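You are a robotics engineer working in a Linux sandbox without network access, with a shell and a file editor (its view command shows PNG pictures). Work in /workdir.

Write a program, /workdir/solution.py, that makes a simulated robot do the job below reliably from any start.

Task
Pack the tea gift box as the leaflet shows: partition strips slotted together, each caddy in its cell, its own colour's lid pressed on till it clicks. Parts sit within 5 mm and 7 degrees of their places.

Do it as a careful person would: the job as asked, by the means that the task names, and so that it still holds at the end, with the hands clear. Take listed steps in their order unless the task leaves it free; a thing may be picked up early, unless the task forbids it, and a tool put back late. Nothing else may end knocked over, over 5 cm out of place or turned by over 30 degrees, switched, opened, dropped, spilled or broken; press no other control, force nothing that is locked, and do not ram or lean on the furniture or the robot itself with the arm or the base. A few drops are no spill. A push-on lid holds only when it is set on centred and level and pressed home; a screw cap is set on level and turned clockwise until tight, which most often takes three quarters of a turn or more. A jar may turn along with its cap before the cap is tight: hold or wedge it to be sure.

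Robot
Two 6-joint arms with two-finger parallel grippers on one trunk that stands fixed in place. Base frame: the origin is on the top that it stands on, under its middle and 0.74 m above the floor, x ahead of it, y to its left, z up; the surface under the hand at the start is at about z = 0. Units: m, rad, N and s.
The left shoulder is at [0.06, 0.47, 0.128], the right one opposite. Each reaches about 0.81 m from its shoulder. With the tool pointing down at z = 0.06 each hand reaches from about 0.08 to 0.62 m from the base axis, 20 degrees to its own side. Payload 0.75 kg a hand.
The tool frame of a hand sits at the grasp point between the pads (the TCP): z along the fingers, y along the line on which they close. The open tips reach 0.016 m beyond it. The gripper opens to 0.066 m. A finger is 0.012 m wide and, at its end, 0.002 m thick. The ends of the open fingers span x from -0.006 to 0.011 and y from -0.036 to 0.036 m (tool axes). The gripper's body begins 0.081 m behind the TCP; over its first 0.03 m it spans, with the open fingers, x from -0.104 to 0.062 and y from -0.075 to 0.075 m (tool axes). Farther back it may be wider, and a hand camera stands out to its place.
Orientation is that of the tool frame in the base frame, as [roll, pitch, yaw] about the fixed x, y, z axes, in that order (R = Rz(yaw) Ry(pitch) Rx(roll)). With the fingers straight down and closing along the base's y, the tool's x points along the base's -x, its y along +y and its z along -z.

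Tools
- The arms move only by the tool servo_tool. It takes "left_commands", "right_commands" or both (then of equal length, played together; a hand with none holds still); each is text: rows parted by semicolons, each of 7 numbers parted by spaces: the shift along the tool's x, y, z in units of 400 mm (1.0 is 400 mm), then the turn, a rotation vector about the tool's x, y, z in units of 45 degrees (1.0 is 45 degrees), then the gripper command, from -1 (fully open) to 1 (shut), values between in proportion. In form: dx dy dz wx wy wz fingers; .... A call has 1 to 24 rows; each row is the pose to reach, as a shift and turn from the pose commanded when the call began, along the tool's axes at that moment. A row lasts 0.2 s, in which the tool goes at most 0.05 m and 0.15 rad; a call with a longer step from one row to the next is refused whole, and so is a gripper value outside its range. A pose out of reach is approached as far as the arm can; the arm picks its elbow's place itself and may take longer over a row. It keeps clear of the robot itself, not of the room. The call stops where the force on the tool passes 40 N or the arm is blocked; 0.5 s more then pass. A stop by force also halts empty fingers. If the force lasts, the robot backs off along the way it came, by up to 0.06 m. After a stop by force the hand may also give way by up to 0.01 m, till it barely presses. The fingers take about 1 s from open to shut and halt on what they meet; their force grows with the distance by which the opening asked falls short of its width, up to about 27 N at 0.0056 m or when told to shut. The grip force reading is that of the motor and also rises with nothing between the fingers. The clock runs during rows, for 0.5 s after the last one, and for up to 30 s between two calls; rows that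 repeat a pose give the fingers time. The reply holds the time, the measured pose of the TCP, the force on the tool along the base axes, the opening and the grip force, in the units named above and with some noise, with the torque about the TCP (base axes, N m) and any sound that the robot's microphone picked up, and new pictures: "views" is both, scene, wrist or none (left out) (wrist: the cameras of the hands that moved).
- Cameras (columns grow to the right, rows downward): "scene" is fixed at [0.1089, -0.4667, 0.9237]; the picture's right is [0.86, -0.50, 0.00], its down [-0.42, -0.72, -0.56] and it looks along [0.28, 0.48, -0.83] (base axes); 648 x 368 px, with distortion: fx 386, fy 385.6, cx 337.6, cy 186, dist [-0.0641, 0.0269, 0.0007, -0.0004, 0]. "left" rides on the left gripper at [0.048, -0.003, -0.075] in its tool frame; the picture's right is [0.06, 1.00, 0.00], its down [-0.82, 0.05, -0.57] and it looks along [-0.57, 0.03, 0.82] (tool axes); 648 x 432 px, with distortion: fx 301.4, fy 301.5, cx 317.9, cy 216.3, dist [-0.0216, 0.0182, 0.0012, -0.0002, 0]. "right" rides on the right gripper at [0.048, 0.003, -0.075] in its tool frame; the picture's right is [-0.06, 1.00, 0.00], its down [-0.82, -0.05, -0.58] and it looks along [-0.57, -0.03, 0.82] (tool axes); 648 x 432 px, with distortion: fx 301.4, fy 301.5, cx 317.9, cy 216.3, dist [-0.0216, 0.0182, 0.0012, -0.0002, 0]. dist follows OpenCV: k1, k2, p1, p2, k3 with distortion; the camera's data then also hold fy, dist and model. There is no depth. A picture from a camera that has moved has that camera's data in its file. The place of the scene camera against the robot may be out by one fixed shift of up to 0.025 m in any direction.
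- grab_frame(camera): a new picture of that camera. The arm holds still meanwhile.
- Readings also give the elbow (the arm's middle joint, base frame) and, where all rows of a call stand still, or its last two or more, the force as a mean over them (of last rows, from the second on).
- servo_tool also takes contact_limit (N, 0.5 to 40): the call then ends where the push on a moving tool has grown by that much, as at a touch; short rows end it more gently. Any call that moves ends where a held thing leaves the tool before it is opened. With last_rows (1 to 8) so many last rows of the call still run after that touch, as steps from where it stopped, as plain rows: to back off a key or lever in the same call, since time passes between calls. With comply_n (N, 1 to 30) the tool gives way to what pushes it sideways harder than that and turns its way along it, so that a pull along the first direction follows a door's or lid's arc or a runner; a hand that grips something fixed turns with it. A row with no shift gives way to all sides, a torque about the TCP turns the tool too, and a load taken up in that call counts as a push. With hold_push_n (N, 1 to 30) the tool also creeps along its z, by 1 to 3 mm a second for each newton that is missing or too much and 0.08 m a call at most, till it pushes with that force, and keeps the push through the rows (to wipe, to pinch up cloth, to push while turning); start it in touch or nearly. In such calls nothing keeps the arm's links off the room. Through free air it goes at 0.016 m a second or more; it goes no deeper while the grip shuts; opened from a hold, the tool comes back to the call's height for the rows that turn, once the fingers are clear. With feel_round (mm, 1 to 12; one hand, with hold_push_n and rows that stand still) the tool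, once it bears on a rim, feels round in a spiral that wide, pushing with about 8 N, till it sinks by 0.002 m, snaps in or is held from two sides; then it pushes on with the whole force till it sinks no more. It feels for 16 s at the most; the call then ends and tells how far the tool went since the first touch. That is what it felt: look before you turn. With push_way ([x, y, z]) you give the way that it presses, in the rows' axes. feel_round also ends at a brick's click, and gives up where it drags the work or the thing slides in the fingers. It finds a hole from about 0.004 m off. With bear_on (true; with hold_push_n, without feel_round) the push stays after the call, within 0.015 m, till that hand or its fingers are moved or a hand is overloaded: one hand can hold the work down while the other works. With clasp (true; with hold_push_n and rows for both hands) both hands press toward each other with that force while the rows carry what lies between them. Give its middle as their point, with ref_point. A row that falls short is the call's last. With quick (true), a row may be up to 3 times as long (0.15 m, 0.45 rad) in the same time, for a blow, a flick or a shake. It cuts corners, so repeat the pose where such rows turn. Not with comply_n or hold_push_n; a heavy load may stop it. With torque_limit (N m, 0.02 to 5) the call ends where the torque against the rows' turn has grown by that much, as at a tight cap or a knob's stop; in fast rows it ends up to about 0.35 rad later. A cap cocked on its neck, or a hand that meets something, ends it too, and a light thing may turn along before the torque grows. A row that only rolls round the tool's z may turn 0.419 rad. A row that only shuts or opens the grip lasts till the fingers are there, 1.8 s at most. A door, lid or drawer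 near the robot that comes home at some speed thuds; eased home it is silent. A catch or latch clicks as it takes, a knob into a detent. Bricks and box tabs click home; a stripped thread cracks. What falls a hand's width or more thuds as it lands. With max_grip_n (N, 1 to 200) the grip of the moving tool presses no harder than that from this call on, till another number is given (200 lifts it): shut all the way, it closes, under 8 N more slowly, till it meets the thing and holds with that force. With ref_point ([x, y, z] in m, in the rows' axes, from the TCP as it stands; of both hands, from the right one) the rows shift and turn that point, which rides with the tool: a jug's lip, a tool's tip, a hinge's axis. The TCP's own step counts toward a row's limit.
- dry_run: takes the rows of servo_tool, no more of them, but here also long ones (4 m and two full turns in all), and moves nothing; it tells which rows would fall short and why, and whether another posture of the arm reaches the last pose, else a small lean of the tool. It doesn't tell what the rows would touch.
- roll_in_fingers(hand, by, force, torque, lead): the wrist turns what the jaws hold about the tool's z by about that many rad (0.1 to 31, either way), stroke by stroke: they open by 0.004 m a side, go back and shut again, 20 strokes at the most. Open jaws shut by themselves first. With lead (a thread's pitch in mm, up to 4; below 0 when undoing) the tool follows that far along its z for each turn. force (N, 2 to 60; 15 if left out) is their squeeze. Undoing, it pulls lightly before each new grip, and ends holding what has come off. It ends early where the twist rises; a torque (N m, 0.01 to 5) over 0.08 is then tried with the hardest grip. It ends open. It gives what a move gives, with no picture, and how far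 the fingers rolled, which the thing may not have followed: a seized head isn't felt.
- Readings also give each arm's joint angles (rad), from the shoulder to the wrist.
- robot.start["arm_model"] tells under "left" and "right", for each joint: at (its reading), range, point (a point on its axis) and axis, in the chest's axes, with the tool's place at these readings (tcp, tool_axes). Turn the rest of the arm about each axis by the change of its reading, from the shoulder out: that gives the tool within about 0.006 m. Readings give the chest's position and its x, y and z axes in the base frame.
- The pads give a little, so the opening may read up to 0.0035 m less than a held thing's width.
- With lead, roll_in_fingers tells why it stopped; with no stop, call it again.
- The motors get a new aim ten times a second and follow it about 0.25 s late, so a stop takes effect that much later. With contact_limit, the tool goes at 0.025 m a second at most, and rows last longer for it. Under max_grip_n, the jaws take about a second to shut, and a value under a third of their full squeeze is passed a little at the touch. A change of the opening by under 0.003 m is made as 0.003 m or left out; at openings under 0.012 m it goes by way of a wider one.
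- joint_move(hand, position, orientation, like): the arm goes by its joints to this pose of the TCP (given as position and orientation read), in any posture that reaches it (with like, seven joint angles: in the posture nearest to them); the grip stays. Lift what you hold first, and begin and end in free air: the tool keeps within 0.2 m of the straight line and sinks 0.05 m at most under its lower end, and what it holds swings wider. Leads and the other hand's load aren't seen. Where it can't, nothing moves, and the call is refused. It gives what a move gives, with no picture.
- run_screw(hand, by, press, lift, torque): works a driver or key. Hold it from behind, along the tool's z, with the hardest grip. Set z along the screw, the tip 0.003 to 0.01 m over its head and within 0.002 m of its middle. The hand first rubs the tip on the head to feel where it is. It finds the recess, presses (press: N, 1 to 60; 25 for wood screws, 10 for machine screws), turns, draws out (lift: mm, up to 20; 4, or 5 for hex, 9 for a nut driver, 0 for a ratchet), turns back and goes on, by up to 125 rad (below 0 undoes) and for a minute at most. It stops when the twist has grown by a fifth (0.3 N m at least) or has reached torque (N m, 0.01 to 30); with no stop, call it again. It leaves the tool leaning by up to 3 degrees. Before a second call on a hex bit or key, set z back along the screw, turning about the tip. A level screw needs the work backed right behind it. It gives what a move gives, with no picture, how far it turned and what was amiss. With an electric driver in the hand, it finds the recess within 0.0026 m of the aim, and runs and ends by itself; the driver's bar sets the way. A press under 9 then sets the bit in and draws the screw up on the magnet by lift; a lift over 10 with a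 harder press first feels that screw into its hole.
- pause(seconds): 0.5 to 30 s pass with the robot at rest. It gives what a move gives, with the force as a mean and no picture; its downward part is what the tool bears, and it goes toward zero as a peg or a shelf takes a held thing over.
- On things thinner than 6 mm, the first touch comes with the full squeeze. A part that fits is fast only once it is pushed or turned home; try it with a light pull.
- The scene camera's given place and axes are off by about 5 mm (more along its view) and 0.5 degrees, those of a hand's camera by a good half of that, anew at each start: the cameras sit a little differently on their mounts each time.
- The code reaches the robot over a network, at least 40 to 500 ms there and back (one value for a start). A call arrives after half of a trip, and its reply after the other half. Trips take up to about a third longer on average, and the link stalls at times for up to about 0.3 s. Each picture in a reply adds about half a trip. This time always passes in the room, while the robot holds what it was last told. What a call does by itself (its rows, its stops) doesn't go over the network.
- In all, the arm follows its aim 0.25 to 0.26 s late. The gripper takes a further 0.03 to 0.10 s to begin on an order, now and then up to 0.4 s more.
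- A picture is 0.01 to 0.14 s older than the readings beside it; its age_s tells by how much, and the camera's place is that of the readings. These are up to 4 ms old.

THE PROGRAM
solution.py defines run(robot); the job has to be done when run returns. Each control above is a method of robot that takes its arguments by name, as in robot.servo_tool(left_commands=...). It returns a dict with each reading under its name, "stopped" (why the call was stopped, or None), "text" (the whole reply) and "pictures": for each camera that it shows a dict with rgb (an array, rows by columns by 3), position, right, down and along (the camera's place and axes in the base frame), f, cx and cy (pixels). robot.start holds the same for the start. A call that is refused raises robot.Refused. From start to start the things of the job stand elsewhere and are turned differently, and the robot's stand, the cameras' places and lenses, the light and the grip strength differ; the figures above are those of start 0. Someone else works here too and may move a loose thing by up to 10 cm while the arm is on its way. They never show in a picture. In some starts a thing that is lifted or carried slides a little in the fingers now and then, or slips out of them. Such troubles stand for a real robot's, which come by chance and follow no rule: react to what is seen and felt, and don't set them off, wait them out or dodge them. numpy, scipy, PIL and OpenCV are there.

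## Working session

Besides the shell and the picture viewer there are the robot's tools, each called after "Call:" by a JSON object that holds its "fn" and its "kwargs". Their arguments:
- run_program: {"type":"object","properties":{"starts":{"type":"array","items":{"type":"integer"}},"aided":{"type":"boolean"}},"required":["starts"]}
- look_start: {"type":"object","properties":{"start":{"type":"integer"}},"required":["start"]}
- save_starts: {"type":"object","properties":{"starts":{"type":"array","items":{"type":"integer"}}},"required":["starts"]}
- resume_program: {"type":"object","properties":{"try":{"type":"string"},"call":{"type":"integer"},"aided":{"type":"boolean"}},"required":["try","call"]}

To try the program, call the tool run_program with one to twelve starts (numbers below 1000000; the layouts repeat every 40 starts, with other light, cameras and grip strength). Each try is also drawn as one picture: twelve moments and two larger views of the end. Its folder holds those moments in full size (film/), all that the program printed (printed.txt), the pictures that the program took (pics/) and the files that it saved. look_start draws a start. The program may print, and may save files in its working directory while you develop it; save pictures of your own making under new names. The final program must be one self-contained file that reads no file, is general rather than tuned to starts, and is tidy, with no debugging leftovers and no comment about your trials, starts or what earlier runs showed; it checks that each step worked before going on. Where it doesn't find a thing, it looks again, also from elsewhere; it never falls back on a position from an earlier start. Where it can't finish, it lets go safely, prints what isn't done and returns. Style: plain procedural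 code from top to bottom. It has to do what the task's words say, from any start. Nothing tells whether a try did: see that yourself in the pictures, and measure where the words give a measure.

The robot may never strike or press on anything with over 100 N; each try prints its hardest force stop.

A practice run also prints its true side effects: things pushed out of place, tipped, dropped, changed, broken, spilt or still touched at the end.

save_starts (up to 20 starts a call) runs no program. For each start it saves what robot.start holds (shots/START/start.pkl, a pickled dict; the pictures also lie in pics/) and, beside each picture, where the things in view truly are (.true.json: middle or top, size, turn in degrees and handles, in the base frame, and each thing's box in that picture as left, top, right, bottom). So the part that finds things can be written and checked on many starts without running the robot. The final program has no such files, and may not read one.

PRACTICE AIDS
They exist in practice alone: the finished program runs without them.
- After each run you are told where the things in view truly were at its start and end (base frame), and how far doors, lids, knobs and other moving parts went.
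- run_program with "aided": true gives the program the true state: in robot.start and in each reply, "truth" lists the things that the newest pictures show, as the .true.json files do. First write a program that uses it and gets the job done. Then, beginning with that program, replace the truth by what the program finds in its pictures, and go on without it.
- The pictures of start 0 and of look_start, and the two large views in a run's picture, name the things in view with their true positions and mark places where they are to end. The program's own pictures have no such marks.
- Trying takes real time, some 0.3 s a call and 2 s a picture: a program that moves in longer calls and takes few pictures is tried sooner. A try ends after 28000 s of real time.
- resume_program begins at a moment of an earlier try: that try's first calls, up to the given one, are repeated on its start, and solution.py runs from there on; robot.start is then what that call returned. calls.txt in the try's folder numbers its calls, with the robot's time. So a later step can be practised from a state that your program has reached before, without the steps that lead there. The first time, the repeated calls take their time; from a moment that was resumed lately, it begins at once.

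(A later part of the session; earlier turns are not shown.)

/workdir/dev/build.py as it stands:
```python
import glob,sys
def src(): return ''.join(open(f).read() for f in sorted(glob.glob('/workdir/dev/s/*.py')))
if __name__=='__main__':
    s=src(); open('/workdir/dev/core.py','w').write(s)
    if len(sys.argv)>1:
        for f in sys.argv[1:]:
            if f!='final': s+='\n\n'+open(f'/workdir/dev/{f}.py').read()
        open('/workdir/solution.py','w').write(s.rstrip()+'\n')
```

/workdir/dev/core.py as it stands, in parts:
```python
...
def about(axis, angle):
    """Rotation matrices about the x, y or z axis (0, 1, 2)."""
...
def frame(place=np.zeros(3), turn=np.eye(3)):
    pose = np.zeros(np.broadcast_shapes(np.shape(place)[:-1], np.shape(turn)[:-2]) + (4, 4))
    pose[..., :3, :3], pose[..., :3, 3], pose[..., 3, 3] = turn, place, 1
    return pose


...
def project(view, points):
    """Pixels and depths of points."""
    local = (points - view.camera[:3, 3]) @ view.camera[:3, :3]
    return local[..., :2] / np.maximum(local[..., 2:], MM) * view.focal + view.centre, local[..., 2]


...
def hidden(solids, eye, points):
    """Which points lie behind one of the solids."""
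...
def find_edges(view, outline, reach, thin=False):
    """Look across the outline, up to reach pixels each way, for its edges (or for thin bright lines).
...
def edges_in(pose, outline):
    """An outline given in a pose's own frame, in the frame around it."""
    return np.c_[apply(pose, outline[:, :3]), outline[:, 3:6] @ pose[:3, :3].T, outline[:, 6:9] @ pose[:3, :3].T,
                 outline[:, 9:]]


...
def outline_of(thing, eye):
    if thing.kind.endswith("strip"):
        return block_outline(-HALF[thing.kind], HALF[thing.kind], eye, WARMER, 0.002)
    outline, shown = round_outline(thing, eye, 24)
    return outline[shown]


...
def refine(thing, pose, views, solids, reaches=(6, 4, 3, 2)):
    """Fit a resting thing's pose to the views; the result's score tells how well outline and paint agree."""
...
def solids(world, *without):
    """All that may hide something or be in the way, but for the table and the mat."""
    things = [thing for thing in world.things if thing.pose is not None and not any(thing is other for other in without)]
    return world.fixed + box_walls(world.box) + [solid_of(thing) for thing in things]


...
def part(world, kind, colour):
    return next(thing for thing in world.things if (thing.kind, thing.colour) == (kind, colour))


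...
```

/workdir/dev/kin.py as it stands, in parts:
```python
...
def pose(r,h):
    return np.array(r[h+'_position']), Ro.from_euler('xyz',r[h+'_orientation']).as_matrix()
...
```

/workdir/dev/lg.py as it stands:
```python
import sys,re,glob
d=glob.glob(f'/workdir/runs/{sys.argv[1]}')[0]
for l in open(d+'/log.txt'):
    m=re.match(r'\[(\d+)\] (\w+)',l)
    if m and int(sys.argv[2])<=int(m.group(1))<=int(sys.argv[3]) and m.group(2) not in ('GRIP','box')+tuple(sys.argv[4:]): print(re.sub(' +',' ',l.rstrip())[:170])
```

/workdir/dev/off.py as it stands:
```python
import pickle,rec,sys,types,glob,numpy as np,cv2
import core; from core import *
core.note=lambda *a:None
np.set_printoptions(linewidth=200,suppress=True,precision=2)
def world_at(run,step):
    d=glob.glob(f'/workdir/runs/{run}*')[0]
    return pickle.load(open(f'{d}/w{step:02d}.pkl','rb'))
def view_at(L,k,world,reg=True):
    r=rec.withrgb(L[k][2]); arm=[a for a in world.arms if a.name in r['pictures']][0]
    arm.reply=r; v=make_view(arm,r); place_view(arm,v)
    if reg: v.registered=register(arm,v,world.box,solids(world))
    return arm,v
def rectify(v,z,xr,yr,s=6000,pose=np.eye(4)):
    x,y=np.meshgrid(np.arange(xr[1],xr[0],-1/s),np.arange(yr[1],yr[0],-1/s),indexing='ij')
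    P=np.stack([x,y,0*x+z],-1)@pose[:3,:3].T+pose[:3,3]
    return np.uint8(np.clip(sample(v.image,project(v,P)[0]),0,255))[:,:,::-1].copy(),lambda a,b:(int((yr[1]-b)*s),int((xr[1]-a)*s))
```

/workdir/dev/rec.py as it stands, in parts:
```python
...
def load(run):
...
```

```bash
cd /workdir/dev; python lg.py 020_start0 256 285 hover; python - <<'E'
import rec
x=rec.load('020_start0')[267]; print(x[2]['stopped'], x[2]['left_position'],x[2]['right_position'],len([v for k,v in x[1].items() if 'commands' in k][0].split(';')), x[2].get('heard'))
E
echo; python lg.py 020_start4 130 142 hover;  python lg.py 020_start4 423 440 hover; python lg.py 020_start5 116 126 hover; echo; grep -h "] grip" ../runs/020_start*/log.txt | sed 's/ \+/ /g;s/\[ /[/g' | awk '{if ($5>$4+0.12 || $4<0.6) print}'
```

```text
[256] plan caddy green right True (-100,101,76 h60 l10 r0) (31,-80,80 h60 l10 r0)
[258] sight True [ 0.1 -0. -0.1] 96 0.833 0.721 [-0.1 0.6 -0.1 0.3 -0.3 0.1]
[259] sight True [-0. -0. -0.2] 96 0.823 0.55 [ 0.1 0.1 -0.1 -0. -0.1 -0.1]
[265] down [ 0.5 0.1 0.7 -0. 0. 0.2] 4.1 [-0. 0.4 -1.1]
[266] width 0.0446 26.7
[267] STOP stopped in row 7 (right hand): the held thing left the tool; the commanded pose is now the measured one []
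[267] TROUBLE it slipped out of the fingers
[273] search [('caddy', 'green', (np.float64(0.5462962962962963), array([-145.9, 83. , 30.8]), array([-1. , -0.3, -0. ])))]
[273] plan caddy green left False (-164,77,36 h-163 l-40 r-0) (-103,-97,62 h-45 l50 r0)
[274] sight True [-0.1 0.3 -0. ] 96 0.594 0.514 [-0.3 -0. -0.4 0.1 -0.2 0.1]
[275] sight True [ 0.1 0.2 -0.4] 96 0.521 0.45 [ 0.1 0.1 -0.5 0.1 -0.2 -0.2]
[284] down [ 0.7 -0.4 0.9 -0. 0. -0.1] 4 [ 1.1 1.2 -0.4]
[285] width 0.0443 27.3
stopped in row 7 (right hand): the held thing left the tool; the commanded pose is now the measured one [0.2325, 0.334, 0.2213] [0.299, 0.0495, 0.1433] 9 None

[131] sight True [ 0.1 0.2 -0.1] 96 1 0.865 [ 0.1 -0.1 0. -0. -0.1 -0.2]
[132] sight True [0.1 0.1 0. ] 96 0 0 [0. 0. 0. 0. 0. 0.]
[132] TROUBLE it is not where it was
[138] moved caddy orange 0.877 [ 0.4 1. 4. -0.9 0. -0. ]
[138] search [('caddy', 'red', (np.float64(0.7360688284329852), array([-25.3, 334.9, 43.8]), array([ 0., -0., 1.])))]
[138] plan caddy red left True (-23,332,76 h-45 l-0 r0) (31,81,80 h-0 l0 r-0)
[139] sight True [0.2 0.4 0.4] 96 1 0.865 [ 0.1 0.3 -0.2 -0.6 -0.3 -1. ]
[140] sight True [-0.1 0.1 0.3] 96 1 0.865 [ 0.1 0.1 -0.4 -0.1 -0.1 -0.2]
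[423] plan caddy white left False (64,263,36 h45 l-40 r-0) (51,205,62 h-105 l50 r0)
[424] sight True [0.1 0. 0.2] 96 0.625 0.541 [ -0.9 -0.3 0.2 0.2 -0.8 -179.8]
[424] gone caddy blue 0.0732 67
[424] TROUBLE something has been moved
[428] search [('caddy', 'blue', (np.float64(0.8011049723756906), array([-23. , 198.2, 43. ]), array([-0., -0., 1.])))]
[428] plan caddy white left False (38,238,39 h-135 l-20 r0) (55,205,59 h-135 l70 r-0)
[429] sight True [ 0.2 0.2 -0.2] 96 0.615 0.532 [-0. -0.1 -0.2 0. -0. -0.2]
[430] sight True [-0. 0.1 0. ] 96 0.531 0.459 [ -0. 0. -0.2 -0.1 -1.1 -179.8]
[440] down [ 0. -1. 1.1 0.1 -0.3 0.3] 2.9 [-0.2 -0.3 -0.3]
[116] sight True [0.2 0. 0.6] 96 1 0.865 [ 0.1 -0.3 0.2 -0.5 -0.2 -0.3]
[117] sight True [ 0.3 -0.1 0.5] 96 0 0 [0. 0. 0. 0. 0. 0.]
[117] TROUBLE it is not where it was
[123] search [('caddy', 'red', (np.float64(0.8842592592592593), array([-42.6, 258.5, 43.3]), array([-0., -0., 1.])))]
[123] plan caddy red left True (-40,257,76 h-30 l0 r0) (30,78,80 h-45 l0 r0)
[124] sight True [0.3 0.1 0.6] 96 1 0.865 [ 0. -0.1 -0. -0.3 -0.1 -0.5]
[125] sight True [ 0. -0.1 0.4] 96 0.99 0.856 [ 0. 0. -0.1 -0.1 0. -0.1]

[194] grip 88 0.489 1 [-0.1 -0. 9.7 0.3 -0.4 -0. ] [0.1 0.1 9.7 0.3 -0.4 -0. ]
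[289] grip 64 0.578 0.587 [1. 0.1 0.6 0. -0.2 0. ] [1.3 0.1 0.6 -0. 0.4 0. ]
[444] grip 44 0.386 0.674 [0.8 -0. 0.2 -0. 7.4 -0. ] [0.4 -0. 0.5 -0. 7.4 -0. ]
[254] grip 92 0.478 0.663 [-2. 0.1 0.9 -0.2 -0.5 0.1] [-1.8 -0. 0.8 -0.2 -0.5 0.1]
[413] grip 86 0.453 0.651 [-0.6 0.1 2.8 -0. 1.1 -0.1] [-0.6 0.1 2.8 -0. 1.1 -0.1]
```

```bash
cd /workdir/dev; grep -H "] grip" ../runs/020_start*/log.txt | sed 's/ \+/ /g;s/\[ /[/g' | awk '{if ($5>$4+0.12) print $1}'; cat >> off.py <<'E'
def overlay(v,thing,pose,S=(),z=3,half=90,im=None):
    eye=v.camera[:3,3]; o=edges_in(pose,outline_of(thing,(eye-pose[:3,3])@pose[:3,:3])); o=o[~hidden(S,eye,o[:,:3])]
    pts,n,miss,st=find_edges(v,o,2); px=project(v,pts)[0]
    im=cv2.resize(np.uint8(np.clip(v.image,0,255))[:,:,::-1],None,fx=z,fy=z,interpolation=cv2.INTER_CUBIC)
    for p,m,s in zip(px,miss,st): cv2.circle(im,tuple(np.int32((p+.5)*z)),2,(0,255,0) if s>7 and abs(m)<1.2 else (0,0,255),-1)
    c=np.int32(project(v,pose[:3,3])[0]*z); im=cv2.copyMakeBorder(im,*[400]*4,0); c=np.clip(c,0,[648*z,432*z])+400
    return cv2.resize(im[c[1]-half*z:c[1]+half*z,c[0]-half*z:c[0]+half*z],(370,370),interpolation=cv2.INTER_AREA)
def grid(ims,n=4):
    ims=ims+[0*ims[0]]*(-len(ims)%n); cv2.imwrite('/workdir/tmp/a.png',np.vstack([np.hstack(ims[i:i+n]) for i in range(0,len(ims),n)]))
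E
cat > t_ly.py <<'E'
from off import *
ims=[]
for run,st,col,ks in (('020_start4',12,'white',(424,429,430)),('020_start7',15,'black',(441,)),('020_start5',5,'orange',None)):
    L=rec.load(run); w,n=world_at(run,st); t=part(w,'caddy',col)
    ks=ks or [k for k in range(n+1,n+6) if L[k][2].get('pictures')][:2]
    for k in ks:
        while not L[k][2].get('pictures'): k+=1
        arm,v=view_at(L,k,w)
        for p in (t.pose,t.pose@frame(turn=about(0,np.pi))):
            f=refine(t,p,[v],solids(w,t),(14,9,6,4,3,2)); print(run,k,f.count,round(f.share,2),round(f.score,2),f.pose[:3,3]*1e3)
            ims.append(overlay(v,t,f.pose,solids(w,t),half=110))
grid(ims)
E
python build.py; python t_ly.py
```

```text
../runs/020_start0/log.txt:[194]
../runs/020_start0/log.txt:[444]
../runs/020_start4/log.txt:[254]
../runs/020_start4/log.txt:[413]
020_start4 424 37 0.11 0.08 [182.76 255.62  22.97]
020_start4 424 55 0.09 0.07 [180.61 257.12  22.96]
020_start4 429 25 0.08 0.01 [176.69 257.78  22.95]
020_start4 429 32 0.03 0.02 [179.6  258.04  22.96]
020_start4 430 13 0.0 0.0 [179.89 257.8   22.96]
020_start4 430 11 0.09 0.01 [180.17 258.42  22.96]
020_start7 452 96 0.36 0.31 [-225.98  336.89   22.31]
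020_start7 452 96 0.58 0.5 [-225.53  336.04   22.46]
020_start5 151 96 0.49 0.42 [-236.8   201.95   22.71]
020_start5 151 96 0.59 0.51 [-235.43  201.83   22.74]
020_start5 153 96 0.43 0.37 [-236.26  201.26   22.77]
020_start5 153 96 0.54 0.47 [-235.29  201.25   22.84]
```

View /workdir/tmp/a.png

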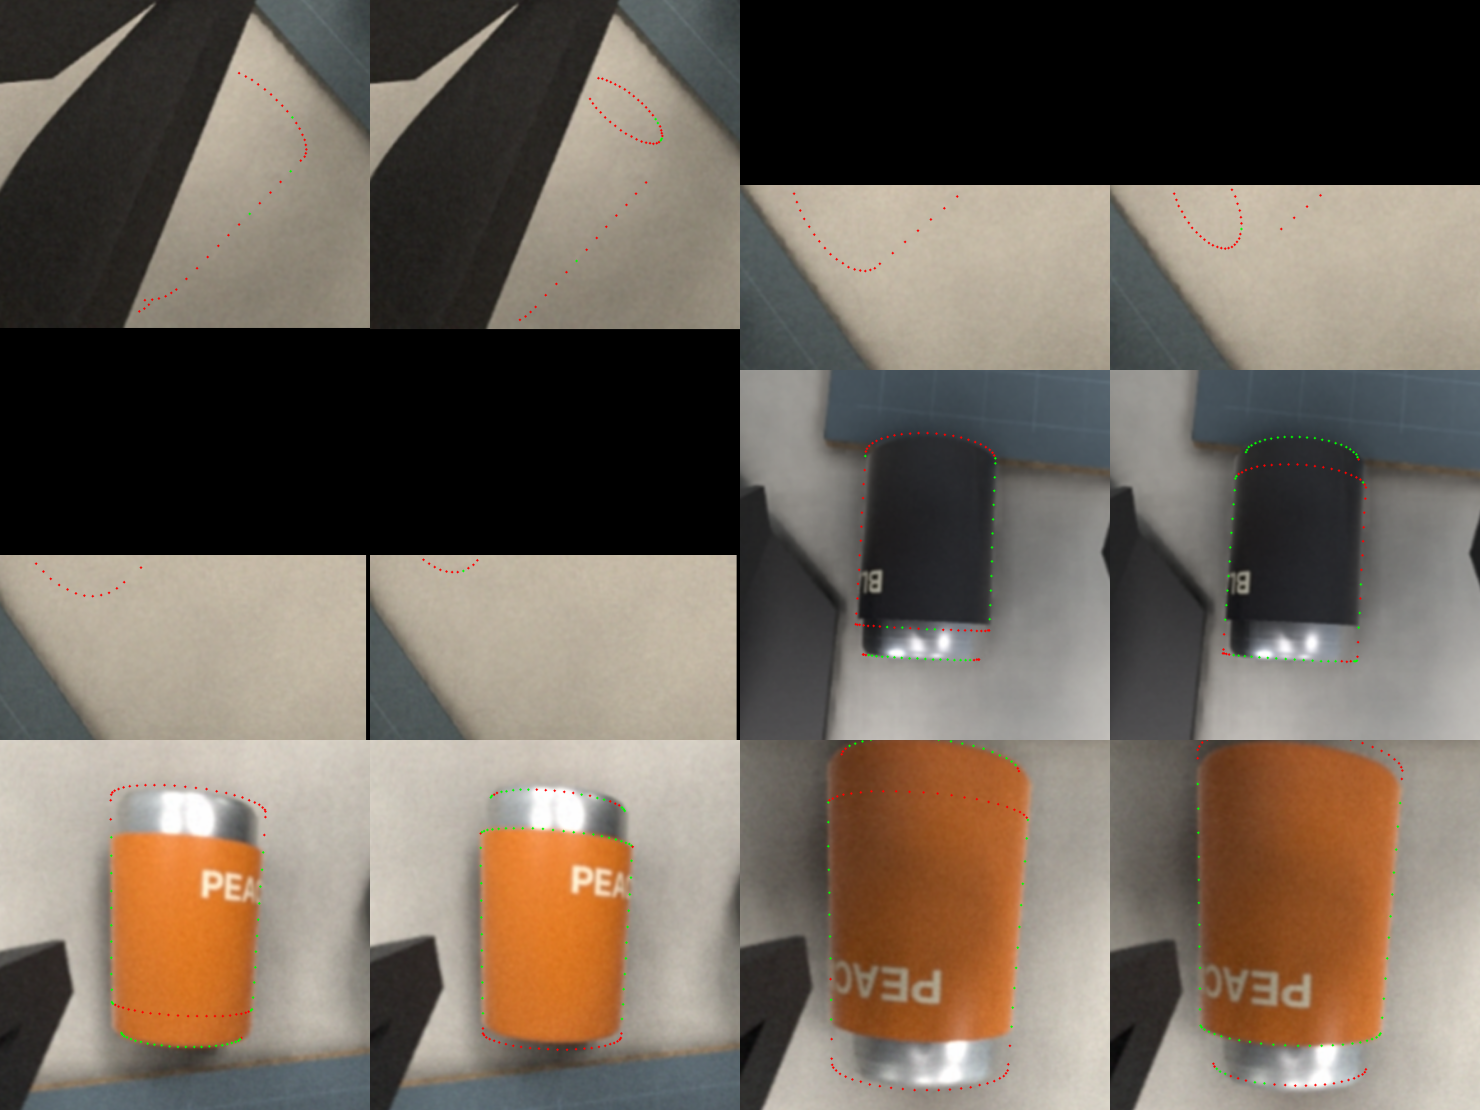

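```bash
cd /workdir/dev; wc -l s/*.py; cat s/10_head.py s/20_geom.py
```

```text
   81 s/10_head.py
  103 s/20_geom.py
  150 s/30_edges.py
  186 s/40_calib.py
  157 s/50_move.py
  259 s/60_things.py
  135 s/70_plan.py
  355 s/80_work.py
 1426 total
"""Pack the tea gift box: partition strips, then each row of caddies and their lids.

The arms' readings are off by degrees, so each arm first learns its errors from what its hand camera sees
of the box and the mat. All planning is done in the table frame: its origin lies on the table under the
middle of the box as it was found, x points to the leaflet, y to the left and z up. Poses are 4 x 4 matrices.
"""
from functools import partial
from types import SimpleNamespace as Record

import cv2
import numpy as np
from numpy.linalg import inv, norm
from scipy.optimize import linear_sum_assignment
from scipy.spatial.transform import Rotation

X, Y, Z = np.eye(3)
MM = 0.001
DEG = np.pi / 180

# The kit.
MAT_LOW, MAT_HIGH = np.array([-0.183, -0.38, 0.0]), np.array([0.127, 0.38, 0.008])
MAT_TOP = MAT_HIGH[2]
BOX = np.array([0.0555, 0.1134, 0.0427])         # half depth, half length, height of the rim
WALL, LINER, LINER_TOP, FLOOR = 0.0027, 0.0045, 0.0414, 0.0124
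PITCH = 0.054                                    # from cell to cell
HALF = {"long strip": np.array([0.002, 0.109, 0.023]), "short strip": np.array([0.002, 0.0515, 0.023]),
        "caddy": np.array([0.023, 0.023, 0.035]), "lid": np.array([0.0235, 0.0235, 0.008])}
NECK_RADIUS, NECK_HEIGHT, SEAL_RADIUS = 0.020, 0.010, 0.0169
HOLDERS = {"long strip": [0.097], "short strip": [-0.090, -0.128, -0.166]}
LID_SEAT = 0.032                                 # from a caddy's middle to that of its lid
LEAFLET_FOOT, LEAFLET_SLOPE, LEAFLET_SIZE = 0.1376, 0.572, (0.42, 0.31)
PLAN_PITCH, PLAN_OFFSET = 0.0335, -0.101         # the leaflet's view from above, and its place from the middle
PAINT = {"red": (160, 44, 42), "orange": (205, 115, 48), "yellow": (195, 168, 36), "green": (55, 125, 56),
         "white": (200, 200, 196), "blue": (48, 86, 170), "purple": (108, 66, 148), "black": (50, 50, 51)}
MAT_PAINT = np.array([78, 89, 96])

# The robot.
SHOULDER = {"left": np.array([0.06, 0.47, 0.128]), "right": np.array([0.06, -0.47, 0.128])}
UPPER_ARM, FOREARM, HAND = np.array([0.05955, 0.0, 0.3]), 0.3, 0.1997
JOINT_LOW = np.array([-3.0, -1.75, 0.30, -3.0, 0.15, -3.0])
JOINT_HIGH = np.array([3.0, 1.18, 2.95, 3.0, 2.15, 3.0])
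FULL_OPENING, TIP = 0.066, 0.0173
PAD = np.array([0.0035, 0.0, TIP - 0.008])       # the middle of the pads, in the tool frame
FRICTION_LAG = np.array([1.4, 8.3, 6.5, 3.0, 3.5, 3.0]) * MM       # rad by which a joint trails its aim
STIFFNESS = np.array([43, 265, 227, 78, 37, 10])                   # N m per rad
# Spread of an arm's unknown errors: joint zeros, sag under gravity, shoulder's place, hand's pose.
ERROR_SPREAD = np.r_[np.array([3, 1.5, 1.5, 4, 3, 4, 2, 2, 1, 2, 1, 1, 1]) * DEG, 0.03, 0.03, 0.003,
                     np.full(3, 1 * MM), np.full(3, 0.4 * DEG)]
POSE_SPREAD = np.r_[np.full(3, 0.5 * MM), np.full(3, 0.12 * DEG)]  # what these errors leave unexplained

# Where the left hand takes its pictures (base frame: x, y, z, heading, lean); the right hand's are mirrored.
BOX_STANDS = [(0.33, 0.05, 0.19, 0, -5), (0.21, 0.03, 0.17, 0, 10), (0.36, 0.04, 0.15, -40, 25), (0.38, 0.13, 0.17, -80, 15)]
TABLE_STANDS = [(0.50, 0.40, 0.27, -90, -20), (0.40, 0.45, 0.27, -135, -20), (0.35, 0.40, 0.27, 0, -20),
                (0.45, 0.29, 0.22, 0, -8), (0.35, 0.20, 0.27, 0, -20), (0.28, 0.30, 0.27, 0, -20),
                (0.20, 0.25, 0.27, -135, -20), (0.10, 0.25, 0.27, -90, -20), (0.12, 0.25, 0.27, -45, -20)]
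REST_STAND = (0.24, 0.33, 0.22, -38, 0)

# Ways to hold a part: the lean of the fingers (degrees), and how far ahead of and above its middle the pads lie (mm).
GRASPS = {"long strip": [(lean, ahead, 17) for lean in (0, 15, 25) for ahead in (-27, 27)],
          "short strip": [(lean, ahead, 17) for lean in (0, 15, 25) for ahead in (-23, 23)],
          "caddy": [(0, 0, 23), (10, 0, 23), (20, 0, 23.5), (28, 0, 24), (50, 0, 10), (60, 0, 10), (70, 0, 10),
                    (90, 0, 0), (110, 0, 0)],
          "lid": [(0, 0, 3), (10, 0, 3.8), (20, 0, 4.3), (28, 0, 4.5)]}
SPREAD_FINGERS = {"long strip": 0.022, "short strip": 0.022, "caddy": 0.058, "lid": 0.058}
ENTRY = {"long strip": 0.030, "short strip": 0.046, "caddy": 0.046, "lid": 0.011}    # first touch, above the place
CARRY_HEIGHT = 0.10                              # of the underside of a part
VIEW_HEIGHT = 0.085                              # of the hand over its grasp, to look at a part

# Colour contrasts across an edge, from outside to inside.
REDDER, WARMER, BRIGHTER = np.array([0.7, -0.7, 0]), np.array([0.7, 0, -0.7]), np.full(3, 0.58)
ANY = np.zeros(3)


class Trouble(Exception):
    """Something went wrong that another try may mend."""


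class Hopeless(Exception):
    """A step cannot be finished."""


# ---------------------------------------------------------------- poses and kinematics

def unit(v):
    return v / np.maximum(norm(v, axis=-1, keepdims=True), 1e-12)


def about(axis, angle):
    """Rotation matrices about the x, y or z axis (0, 1, 2)."""
    i, j = (axis + 1) % 3, (axis + 2) % 3
    turn = np.zeros(np.shape(angle) + (3, 3))
    turn[..., axis, axis] = 1
    turn[..., i, i] = turn[..., j, j] = np.cos(angle)
    turn[..., j, i] = np.sin(angle)
    turn[..., i, j] = -np.sin(angle)
    return turn


def frame(place=np.zeros(3), turn=np.eye(3)):
    pose = np.zeros(np.broadcast_shapes(np.shape(place)[:-1], np.shape(turn)[:-2]) + (4, 4))
    pose[..., :3, :3], pose[..., :3, 3], pose[..., 3, 3] = turn, place, 1
    return pose


def apply(pose, points):
    return points @ np.swapaxes(pose[..., :3, :3], -1, -2) + pose[..., None, :3, 3]


def shifted(pose, by):
    return frame(pose[..., :3, 3] + by, pose[..., :3, :3])


def raised(pose, by):
    return shifted(pose, by * Z)


def nudged(pose, step):
    """The pose shifted by step[:3] and turned about its own origin by the rotation vector step[3:]."""
    return frame(pose[:3, 3] + step[:3], Rotation.from_rotvec(step[3:]).as_matrix() @ pose[:3, :3])


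def gap(goal, pose):
    """The step that nudges pose to goal."""
    turn = goal[..., :3, :3] @ np.swapaxes(pose[..., :3, :3], -1, -2)
    rotvec = Rotation.from_matrix(turn.reshape(-1, 3, 3)).as_rotvec().reshape(turn.shape[:-1])
    return np.concatenate([goal[..., :3, 3] - pose[..., :3, 3], rotvec], axis=-1)


def pointing(place, heading, lean=0.0, roll=0.0):
    """A tool pose with the fingers down, leaning so that they point along the heading."""
    return frame(place, about(2, heading) @ about(1, -lean) @ about(0, roll) @ np.diag([-1.0, 1, -1]))


def forward(q):
    """The tool pose, seen from the shoulder, at these joint angles."""
    upper = about(2, q[..., 0]) @ about(1, q[..., 1])
    fore = upper @ about(1, q[..., 2])
    tool = fore @ about(2, q[..., 3]) @ about(1, q[..., 4]) @ about(2, q[..., 5])
    return frame(upper @ UPPER_ARM + FOREARM * fore[..., 2] + HAND * tool[..., 2], tool)


def inverse(pose):
    """The joint angles, elbow up, for a tool pose seen from the shoulder."""
    x, y, z = np.moveaxis(pose[..., :3, 3] - HAND * pose[..., :3, 2], -1, 0)
    upper, crank = norm(UPPER_ARM), np.arctan2(UPPER_ARM[0], UPPER_ARM[2])
    bend = np.arccos(np.clip((x * x + y * y + z * z - upper ** 2 - FOREARM ** 2) / (2 * upper * FOREARM), -1, 1))
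    waist = np.arctan2(y, x)
    lift = np.arctan2(np.hypot(x, y), z) - crank - np.arctan2(FOREARM * np.sin(bend), upper + FOREARM * np.cos(bend))
    rest = about(1, -lift - bend - crank) @ about(2, -waist) @ pose[..., :3, :3]
    return np.stack([waist, lift, bend + crank, np.arctan2(rest[..., 1, 2], rest[..., 0, 2]),
                     np.arccos(np.clip(rest[..., 2, 2], -1, 1)), np.arctan2(rest[..., 2, 1], -rest[..., 2, 0])], -1)


def true_pose(errors, q):
    """Where the tool really is, in the table frame, when the motors read q."""
    q = q + 0 * errors[..., :6]
    slope, roll, bend = q[..., 1] + q[..., 2], q[..., 3], q[..., 4]
    upper, fore = np.sin(q[..., 1] + 0.2), np.sin(slope)
    hand = np.cos(slope) * np.cos(roll) * np.sin(bend) + np.sin(slope) * np.cos(bend)
    give = np.moveaxis(errors[..., 6:13], -1, 0) * 0.3
    sag = np.stack([0 * fore, give[0] * upper + give[1] * fore + give[2] * hand, give[3] * fore + give[4] * hand,
                    -give[5] * np.sin(slope) * np.sin(roll) * np.sin(bend),
                    give[6] * (np.cos(slope) * np.sin(bend) + np.sin(slope) * np.cos(roll) * np.cos(bend)),
                    0 * fore], -1)
    askew = about(0, errors[..., 19]) @ about(1, errors[..., 20]) @ about(2, errors[..., 21])
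    return shifted(forward(q + errors[..., :6] + sag), errors[..., 13:16]) @ frame(errors[..., 16:19], askew)


def joints_for(arm, pose):
    """The motor readings at which the tool really has this pose."""
    wanted = inverse(shifted(pose, -arm.errors[13:16]))
    q = wanted - arm.errors[:6]
    for _ in range(4):
        miss = wanted - inverse(shifted(true_pose(arm.errors, q), -arm.errors[13:16]))
        q = q + (miss + np.pi) % (2 * np.pi) - np.pi
    return q


def in_reach(arm, poses):
    q = joints_for(arm, poses)
    exact = norm(true_pose(arm.errors, q)[..., :3, 3] - poses[..., :3, 3], axis=-1) < MM
    return exact & np.all((q > JOINT_LOW) & (q < JOINT_HIGH), axis=-1)
```

```bash
cd /workdir/dev; cat s/30_edges.py s/40_calib.py
```

```text
# ---------------------------------------------------------------- fitting outlines to pictures
# An outline is an array with a row for each edge point: place, tangent, way to the inside, colour contrast.

def project(view, points):
    """Pixels and depths of points."""
    local = (points - view.camera[:3, 3]) @ view.camera[:3, :3]
    return local[..., :2] / np.maximum(local[..., 2:], MM) * view.focal + view.centre, local[..., 2]


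def sample(image, pixels):
    flat = pixels.reshape(len(pixels), -1, 2).astype(np.float32)
    values = cv2.remap(image, flat[..., 0], flat[..., 1], cv2.INTER_LINEAR)
    return values.reshape(pixels.shape[:-1] + image.shape[2:])


def lookup(image, pixels):
    """Nearest pixels of an image; those outside take the border's value."""
    return image[np.clip(pixels[..., 1] + 0.5, 0, image.shape[0] - 1).astype(int),
                 np.clip(pixels[..., 0] + 0.5, 0, image.shape[1] - 1).astype(int)]


def edge_points(points, tangent, inside, contrast):
    return np.concatenate(np.broadcast_arrays(points, tangent, inside, contrast), axis=-1)


def line(start, end, inside, contrast, spacing=0.004):
    start, end = np.asarray(start, float), np.asarray(end, float)
    count = max(int(norm(end - start) / spacing), 2)
    return edge_points(np.linspace(start, end, count + 2)[1:-1], unit(end - start), inside, contrast)


def block_outline(low, high, eye, contrast, spacing=0.004):
    """The silhouette of a block with its sides along the axes."""
    lines = [np.zeros((0, 12))]
    for i, j, k in ((0, 1, 2), (1, 2, 0), (2, 0, 1)):
        for side_j, side_k in ((-1, -1), (-1, 1), (1, -1), (1, 1)):
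            start = np.array(low, float)
            start[j], start[k] = (high if side_j > 0 else low)[j], (high if side_k > 0 else low)[k]
            end = start.copy()
            end[i] = high[i]
            faces_j, faces_k = (eye - start)[j] * side_j > 0, (eye - start)[k] * side_k > 0
            if faces_j != faces_k and high[i] - low[i] > 0.01:
                inside = -side_k * np.eye(3)[k] if faces_j else -side_j * np.eye(3)[j]
                lines.append(line(start, end, inside, contrast, spacing))
    return np.concatenate(lines)


def distance_to(solids, points):
    """Signed distance from points to the nearest of some solids (pose, half sizes, is it round)."""
    nearest = np.full(points.shape[:-1], np.inf)
    for pose, half, is_round in solids:
        local = np.abs((points - pose[:3, 3]) @ pose[:3, :3])
        if is_round:
            out = np.stack([np.hypot(local[..., 0], local[..., 1]) - half[0], local[..., 2] - half[2]], -1)
        else:
            out = local - half
        nearest = np.minimum(nearest, norm(np.maximum(out, 0), axis=-1) + np.minimum(out.max(-1), 0))
    return nearest


def hidden(solids, eye, points):
    """Which points lie behind one of the solids."""
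    behind = np.zeros(points.shape[:-1], bool)
    for pose, half, is_round in solids:
        start = (eye - pose[:3, 3]) @ pose[:3, :3]
        way = (points - eye) @ pose[:3, :3] + 1e-9
        size = half + (MM if is_round else -0.3 * MM)
        ends = np.stack([(-size - start) / way, (size - start) / way])
        enter, leave = ends.min(0).max(-1), ends.max(0).min(-1)
        if is_round:
            speed = (way[..., :2] ** 2).sum(-1)
            middle = -(way[..., :2] @ start[:2]) / speed
            span = np.sqrt(np.maximum(middle ** 2 - (start[:2] @ start[:2] - size[0] ** 2) / speed, 0))
            enter, leave = np.maximum(enter, middle - span), np.minimum(leave, middle + span)
        behind |= (enter < leave) & (enter < 1) & (leave > 0)
    return behind


def find_edges(view, outline, reach, thin=False):
    """Look across the outline, up to reach pixels each way, for its edges (or for thin bright lines).

    Gives the points in sight, their normals in the picture, and the offsets and strengths found.
    """
    pixels, depth = project(view, outline[:, :3])
    in_sight = (depth > 0.02) & lookup(view.free, pixels)
    outline, pixels = outline[in_sight], pixels[in_sight]
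    if not len(outline):
        return outline[:, :3], pixels, np.zeros(0), np.zeros(0)
    along = unit(project(view, outline[:, :3] + 1e-4 * outline[:, 3:6])[0] - pixels)
    inward = project(view, outline[:, :3] + 1e-4 * outline[:, 6:9])[0] - pixels
    normal = along[:, ::-1] * [1, -1]
    normal *= np.where((inward * normal).sum(1) < 0, -1, 1)[:, None]
    offsets = np.arange(-reach - 2.5, reach + 2.6, 0.5)
    spread = np.array([-3, -1.5, 0, 1.5, 3] if thin else [-1.5, 0, 1.5])
    spots = pixels[:, None, None] + normal[:, None, None] * offsets[:, None, None] + along[:, None, None] * spread[:, None]
    profile = sample(view.image, spots).mean(2)
    step = np.minimum(profile[:, 4:-4] - profile[:, :-8], profile[:, 4:-4] - profile[:, 8:]) if thin \
        else profile[:, 6:-2] - profile[:, 2:-6]
    contrast = outline[:, None, 9:]
    strength = np.where(contrast.any(-1), (step * contrast).sum(-1), norm(step, axis=-1))
    offsets = offsets[5:-5]
    before, peak, after = strength[:, :-2], strength[:, 1:-1], strength[:, 2:]
    crest = np.where((peak >= before) & (peak > after), peak, 0)
    best = np.arange(len(outline)), np.argmax(np.sqrt(np.maximum(crest, 0)) * np.exp(-0.7 * (offsets / reach) ** 2), 1)
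    bow = np.minimum(before[best] - 2 * peak[best] + after[best], -1e-6)
    return outline[:, :3], normal, offsets[best[1]] + np.clip(0.25 * (before - after)[best] / bow, -0.5, 0.5), crest[best]


def align(views, outline_of, pose, prior, reaches, solids=(), lines_of=None):
    """Move a pose till the outline that belongs to it lies on the edges in the views.

    outline_of and lines_of give edges and thin lines in the pose's own frame, for an eye in that frame. The
    prior is the inverse covariance of the pose. Gives the pose, what the pictures tell about it (an inverse
    covariance, and the step they alone would add), how many points were in sight and the share that fit.
    """
    first, told, pull, count, fitting = pose, np.zeros((6, 6)), np.zeros(6), 0, 0
    for reach in reaches:
        slopes, misses, count = [np.zeros((0, 6))], [np.zeros(0)], 0
        for view in views:
            eye = view.camera[:3, 3]
            for source, thin in [(outline_of, False)] + [(lines_of, True)] * (lines_of is not None and reach <= 4):
                outline = source((eye - pose[:3, 3]) @ pose[:3, :3])
                outline[:, :9] = (outline[:, :9].reshape(-1, 3) @ pose[:3, :3].T).reshape(-1, 9)
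                outline[:, :3] += pose[:3, 3]
                outline = outline[~hidden(solids, eye, outline[:, :3])]
                points, normal, miss, strength = find_edges(view, outline, reach, thin)
                local = (points - eye) @ view.camera[:3, :3]
                across = normal * view.focal / local[:, 2:]
                slope = np.c_[across, -(across * local[:, :2]).sum(1) / local[:, 2]] @ view.camera[:3, :3].T
                found = strength > (5 if thin else 7)
                slopes.append(np.c_[slope, np.cross(points - pose[:3, 3], slope)][found])
                misses.append(miss[found])
                count += found.sum() if thin else len(points)
        slope, miss = np.concatenate(slopes), np.concatenate(misses)
        step, drift, scale = np.zeros(6), gap(pose, first), reach / 4
        for _ in range(5):
            weight = 1 / (1 + ((miss - slope @ step) / scale) ** 2) / (2.5 * scale) ** 2
            told = slope.T @ (slope * weight[:, None])
            step = np.linalg.solve(told + prior, slope.T @ (weight * miss) - prior @ drift)
        pose, pull = nudged(pose, step), prior @ (drift + step)
        fitting = np.sum(np.abs(miss - slope @ step) < 1.2)
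    return Record(pose=pose, told=told, rest=np.linalg.solve(told + 1e-3 * prior, pull), count=count,
                  share=fitting / max(count, 1))


def loosely(shift, turn):
    """A prior with these spreads."""
    return np.diag(1 / np.r_[np.broadcast_to(shift, 3), np.broadcast_to(turn, 3)] ** 2)


# ---------------------------------------------------------------- calibration

def make_view(arm, reply):
    """The hand's picture without distortion, with the joint angles at which it was taken."""
    picture = reply["pictures"][arm.name]
    focal, centre = np.array([picture["f"], picture.get("fy", picture["f"])]), np.array([picture["cx"], picture["cy"]])
    lens = np.array([[focal[0], 0, centre[0]], [0, focal[1], centre[1]], [0, 0, 1]])
    rgb, bent = np.asarray(picture["rgb"], np.uint8), np.asarray(picture.get("dist", np.zeros(5)), float)
    maps = cv2.initUndistortRectifyMap(lens, bent, None, lens, rgb.shape[1::-1], cv2.CV_32FC1)
    rgb = cv2.remap(rgb.astype(np.float32), *maps, cv2.INTER_LINEAR, borderMode=cv2.BORDER_REPLICATE)
    free = cv2.remap(np.pad(np.ones(np.subtract(rgb.shape[:2], 8), np.uint8), 4), *maps, cv2.INTER_NEAREST) > 0
    axes = Rotation.from_matrix(np.transpose([picture["right"], picture["down"], picture["along"]])).as_matrix()
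    return Record(image=cv2.GaussianBlur(rgb, (0, 0), 0.6), focal=focal, centre=centre,
                  camera=frame(np.asarray(picture["position"]) - SHOULDER[arm.name], axes), read=read_pose(arm, reply),
                  opening=reply[arm.name + "_gripper_width"], free=free, time=reply["time"], gains=arm.gains)


def read_pose(arm, reply):
    """The tool pose as the motors tell it, seen from the shoulder."""
    return frame(np.asarray(reply[arm.name + "_position"]) - SHOULDER[arm.name],
                 Rotation.from_euler("xyz", reply[arm.name + "_orientation"]).as_matrix())


def finger_outline(opening):
    lines = []
    for y in (-opening / 2, opening / 2):
        lines += [line([0.0075, y, 0.0172], [-0.0004, y, 0.0173], -Z, -BRIGHTER, 0.0007),
                  line([-0.0017, y, 0.0168], [-0.0115, y, -0.0425], X, -BRIGHTER, 0.002),
                  line([0.0115, y, -0.030], [0.0154, y, -0.045], X, -BRIGHTER, 0.002)]
    return np.concatenate(lines)


def find_mount(arm, views):
    """Where the camera really sits, from the edges of the open fingers in its pictures."""
    mounts = np.array([inv(view.read) @ view.camera for view in views])
    arm.nominal_mount = nudged(mounts[0], gap(mounts, mounts[0]).mean(0))
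    mean = np.median([view.image for view in views], axis=0)
    view = Record(**{**vars(views[0]), "camera": np.eye(4), "image": 100 * np.log(mean + 20)})
    fit = align([view], lambda eye: edges_in(inv(arm.nominal_mount), finger_outline(view.opening)), np.eye(4),
                loosely(3 * MM, 0.4 * DEG), [25, 15, 10, 6, 4, 3, 3])
    arm.mount = arm.nominal_mount @ inv(fit.pose)


def edges_in(pose, outline):
    """An outline given in a pose's own frame, in the frame around it."""
    return np.c_[apply(pose, outline[:, :3]), outline[:, 3:6] @ pose[:3, :3].T, outline[:, 6:9] @ pose[:3, :3].T,
                 outline[:, 9:]]


def place_view(arm, view):
    """Give a view its pose in the table frame by the arm's errors, and mask the fingers out."""
    if not hasattr(view, "q"):
        view.q = inverse(view.camera @ inv(arm.nominal_mount))
        view.camera = arm.mount
        mask = np.zeros(view.free.shape, np.uint8)
        for side in (-1, 1):
            corners = np.array([[-15, 0, -63], [-1.6, 0, 17.4], [9, 0, 17.5], [9, 3, 17.5], [25, 17, -36],
                                [27, 100, -36], [20, 100, -66]]) * MM + view.opening / 2 * Y
            cv2.fillPoly(mask, [np.int32(project(view, corners * [1, side, 1])[0])], 1)
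        view.free &= cv2.dilate(mask, np.ones((9, 9), np.uint8)) == 0
    view.camera = true_pose(arm.errors, view.q) @ arm.mount


def seen_from(pose, outline_of, eye):
    """The outline of something at a pose, in the frame around it."""
    return edges_in(pose, outline_of((eye - pose[:3, 3]) @ pose[:3, :3]))


def mat_outline(eye):
    return block_outline(MAT_LOW + (MAT_TOP - 1e-4) * Z, MAT_HIGH, eye, -WARMER - 0.5 * BRIGHTER, 0.01)


def box_outline(eye):
    a, b, rim = BOX
    lines = [block_outline([-a, -b, MAT_TOP], BOX, eye, REDDER)]
    for side in (-1, 1):
        x, y = side * (a - WALL), b - WALL - LINER
        if (x - eye[0]) * side > 0:
            lines.append(line([x, -y, FLOOR], [x, y, FLOOR], Z, REDDER))
        else:
            lines.append(line([x, -y, rim], [x, y, rim], side * X, REDDER))
        for end in (-1, 1):
            y = end * (b - WALL)
            lines.append(line([x, y, LINER_TOP], [side * 0.006, y, LINER_TOP], end * Y, REDDER))
    return np.concatenate(lines)


def grid_lines(eye):
    """The lines printed on the mat, near the eye."""
    x, y = (MAT_LOW + MAT_HIGH)[:2] / 2
    lines = np.concatenate(
        [line([x + k, y - 0.36, MAT_TOP], [x + k, y + 0.36, MAT_TOP], X, BRIGHTER, 0.0099) for k in np.arange(-7, 8) * 0.02]
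        + [line([x - 0.14, y + k, MAT_TOP], [x + 0.14, y + k, MAT_TOP], Y, BRIGHTER, 0.0097) for k in np.arange(-18, 19) * 0.02])
    return lines[norm(lines[:, :3] - eye, axis=1) < 0.36]


def box_walls(box):
    a, b, rim = BOX
    half, end = (rim - MAT_TOP) / 2, (WALL + LINER) / 2
    return [wall for side in (-1, 1) for wall in (
        (box @ frame([side * (a - WALL / 2), 0, rim - half]), np.array([WALL / 2, b, half]), False),
        (box @ frame([0, side * (b - end), LINER_TOP - half]), np.array([a, end, half]), False))]


def holder_blocks():
    return [(frame([x, 0, 0.014]), np.array([0.009, 0.05, 0.006]), False) for x in HOLDERS["long strip"]] + \
           [(frame([x, y, 0.014]), np.array([0.009, 0.005, 0.006]), False) for x in HOLDERS["short strip"] for y in (-0.036, 0.036)]


def find_box(view):
    """The pose of the box by its red rim, anywhere in a view; None if it is not there."""
    cell = 2 * MM
    x, y = np.meshgrid(np.arange(-130, 131) * cell, np.arange(-150, 151) * cell, indexing="ij")
    pixels, _ = project(view, np.stack([x, y, 0 * x + BOX[2]], -1))
    rgb = sample(view.image, pixels)
    red = np.clip(3 * (rgb[..., 0] - rgb[..., 1]) / (rgb[..., 0] + 20) - 0.5, 0, 1) * lookup(view.free, pixels)
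    rim = cv2.GaussianBlur(cv2.dilate(red, np.ones((3, 3))), (0, 0), 1)
    best = (-1, None, None)
    for yaw in np.arange(-20, 21, 2) * DEG:
        local = np.abs(np.stack([x, y, 0 * x], -1)[55:-55, 75:-75] @ about(2, yaw))[..., :2] - BOX[:2]
        border, middle = np.abs(local.max(-1) + WALL / 2) < cell * 0.7, local.max(-1) < -0.025
        score = cv2.filter2D(rim, -1, border / border.sum() - middle / middle.sum(), borderType=cv2.BORDER_CONSTANT)
        at = np.unravel_index(np.argmax(score), score.shape)
        best = max(best, (score[at], yaw, np.array([x[at], y[at], 0])), key=lambda found: found[0])
    score, yaw, middle = best
    return frame(middle, about(2, yaw)) if score > 0.3 else None


def centre_on(arm, box):
    """Shift and turn an arm's shoulder so that a box seen at this pose comes to the origin."""
    arm.errors[0] -= np.arctan2(box[1, 0], box[0, 0])
    arm.errors[13:16] = (arm.errors[13:16] - box[:3, 3]) @ box[:3, :3]
    arm.first_errors = arm.errors.copy()


def pose_slopes(errors, q):
    """How the tool's pose changes with each of the errors: an array (..., 6, errors)."""
    poses = true_pose(errors + np.r_[np.zeros((1, len(errors))), 1e-5 * np.eye(len(errors))], q[..., None, :])
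    return np.swapaxes(gap(poses[..., 1:, :, :], poses[..., :1, :, :]), -1, -2) / 1e-5


def register(arm, view, box, solids):
    """Fix a view's pose by the box and the mat, and learn about the arm's errors from it."""
    place_view(arm, view)
    tool = true_pose(arm.errors, view.q)
    slopes = pose_slopes(arm.errors, view.q)
    spread = slopes @ arm.spread @ slopes.T + np.diag(POSE_SPREAD ** 2)
    doubt = 1200 * np.sqrt(np.trace(spread[:3, :3]) / 0.2 ** 2 + np.trace(spread[3:, 3:])) / 2
    reaches = [reach for reach in (24, 16, 12, 9, 6) if reach < doubt * 1.3] + [4, 3, 2]

    def in_sight(source, eye):
        eye = apply(tool, eye[None])[0]
        outline = source(eye)
        return edges_in(inv(tool), outline[~hidden(solids, eye, outline[:, :3])])

    def edges(eye):
        return np.r_[mat_outline(eye), seen_from(box, box_outline, eye)]

    # The scene is moved about the tool till it fits the picture; the tool is then off by the opposite move.
    fit = align([view], lambda eye: in_sight(edges, eye), tool, inv(spread), reaches,
                lines_of=lambda eye: in_sight(grid_lines, eye))
    if fit.count < 30 or fit.share < 0.45:
        return False
    view.camera = tool @ inv(fit.pose) @ view.camera
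    weight = fit.told - fit.told @ np.linalg.solve(np.diag(POSE_SPREAD ** -2) + fit.told, fit.told)
    arm.sightings[view.time] = view.q, nudged(view.camera @ inv(arm.mount), -fit.rest), weight
    learn_errors(arm)
    return True


def learn_errors(arm):
    """Fit the arm's errors to all poses at which its camera has been seen to be."""
    q, seen, weight = map(np.array, zip(*arm.sightings.values()))
    prior = np.diag(ERROR_SPREAD ** -2)
    for _ in range(2):
        miss, slopes = gap(seen, true_pose(arm.errors, q)), pose_slopes(arm.errors, q)
        step = np.zeros(len(prior))
        for round_ in range(3):
            left = miss - slopes @ step
            trust = 1 / (1 + np.einsum("ni,nij,nj->n", left, weight, left) / 15 * (round_ > 0))
            pulled = np.swapaxes(slopes, 1, 2) @ weight * trust[:, None, None]
            arm.spread = inv(prior + (pulled @ slopes).sum(0))
            step = arm.spread @ (np.einsum("nij,nj->i", pulled, miss) + prior @ (arm.first_errors - arm.errors))
        arm.errors = arm.errors + step
```

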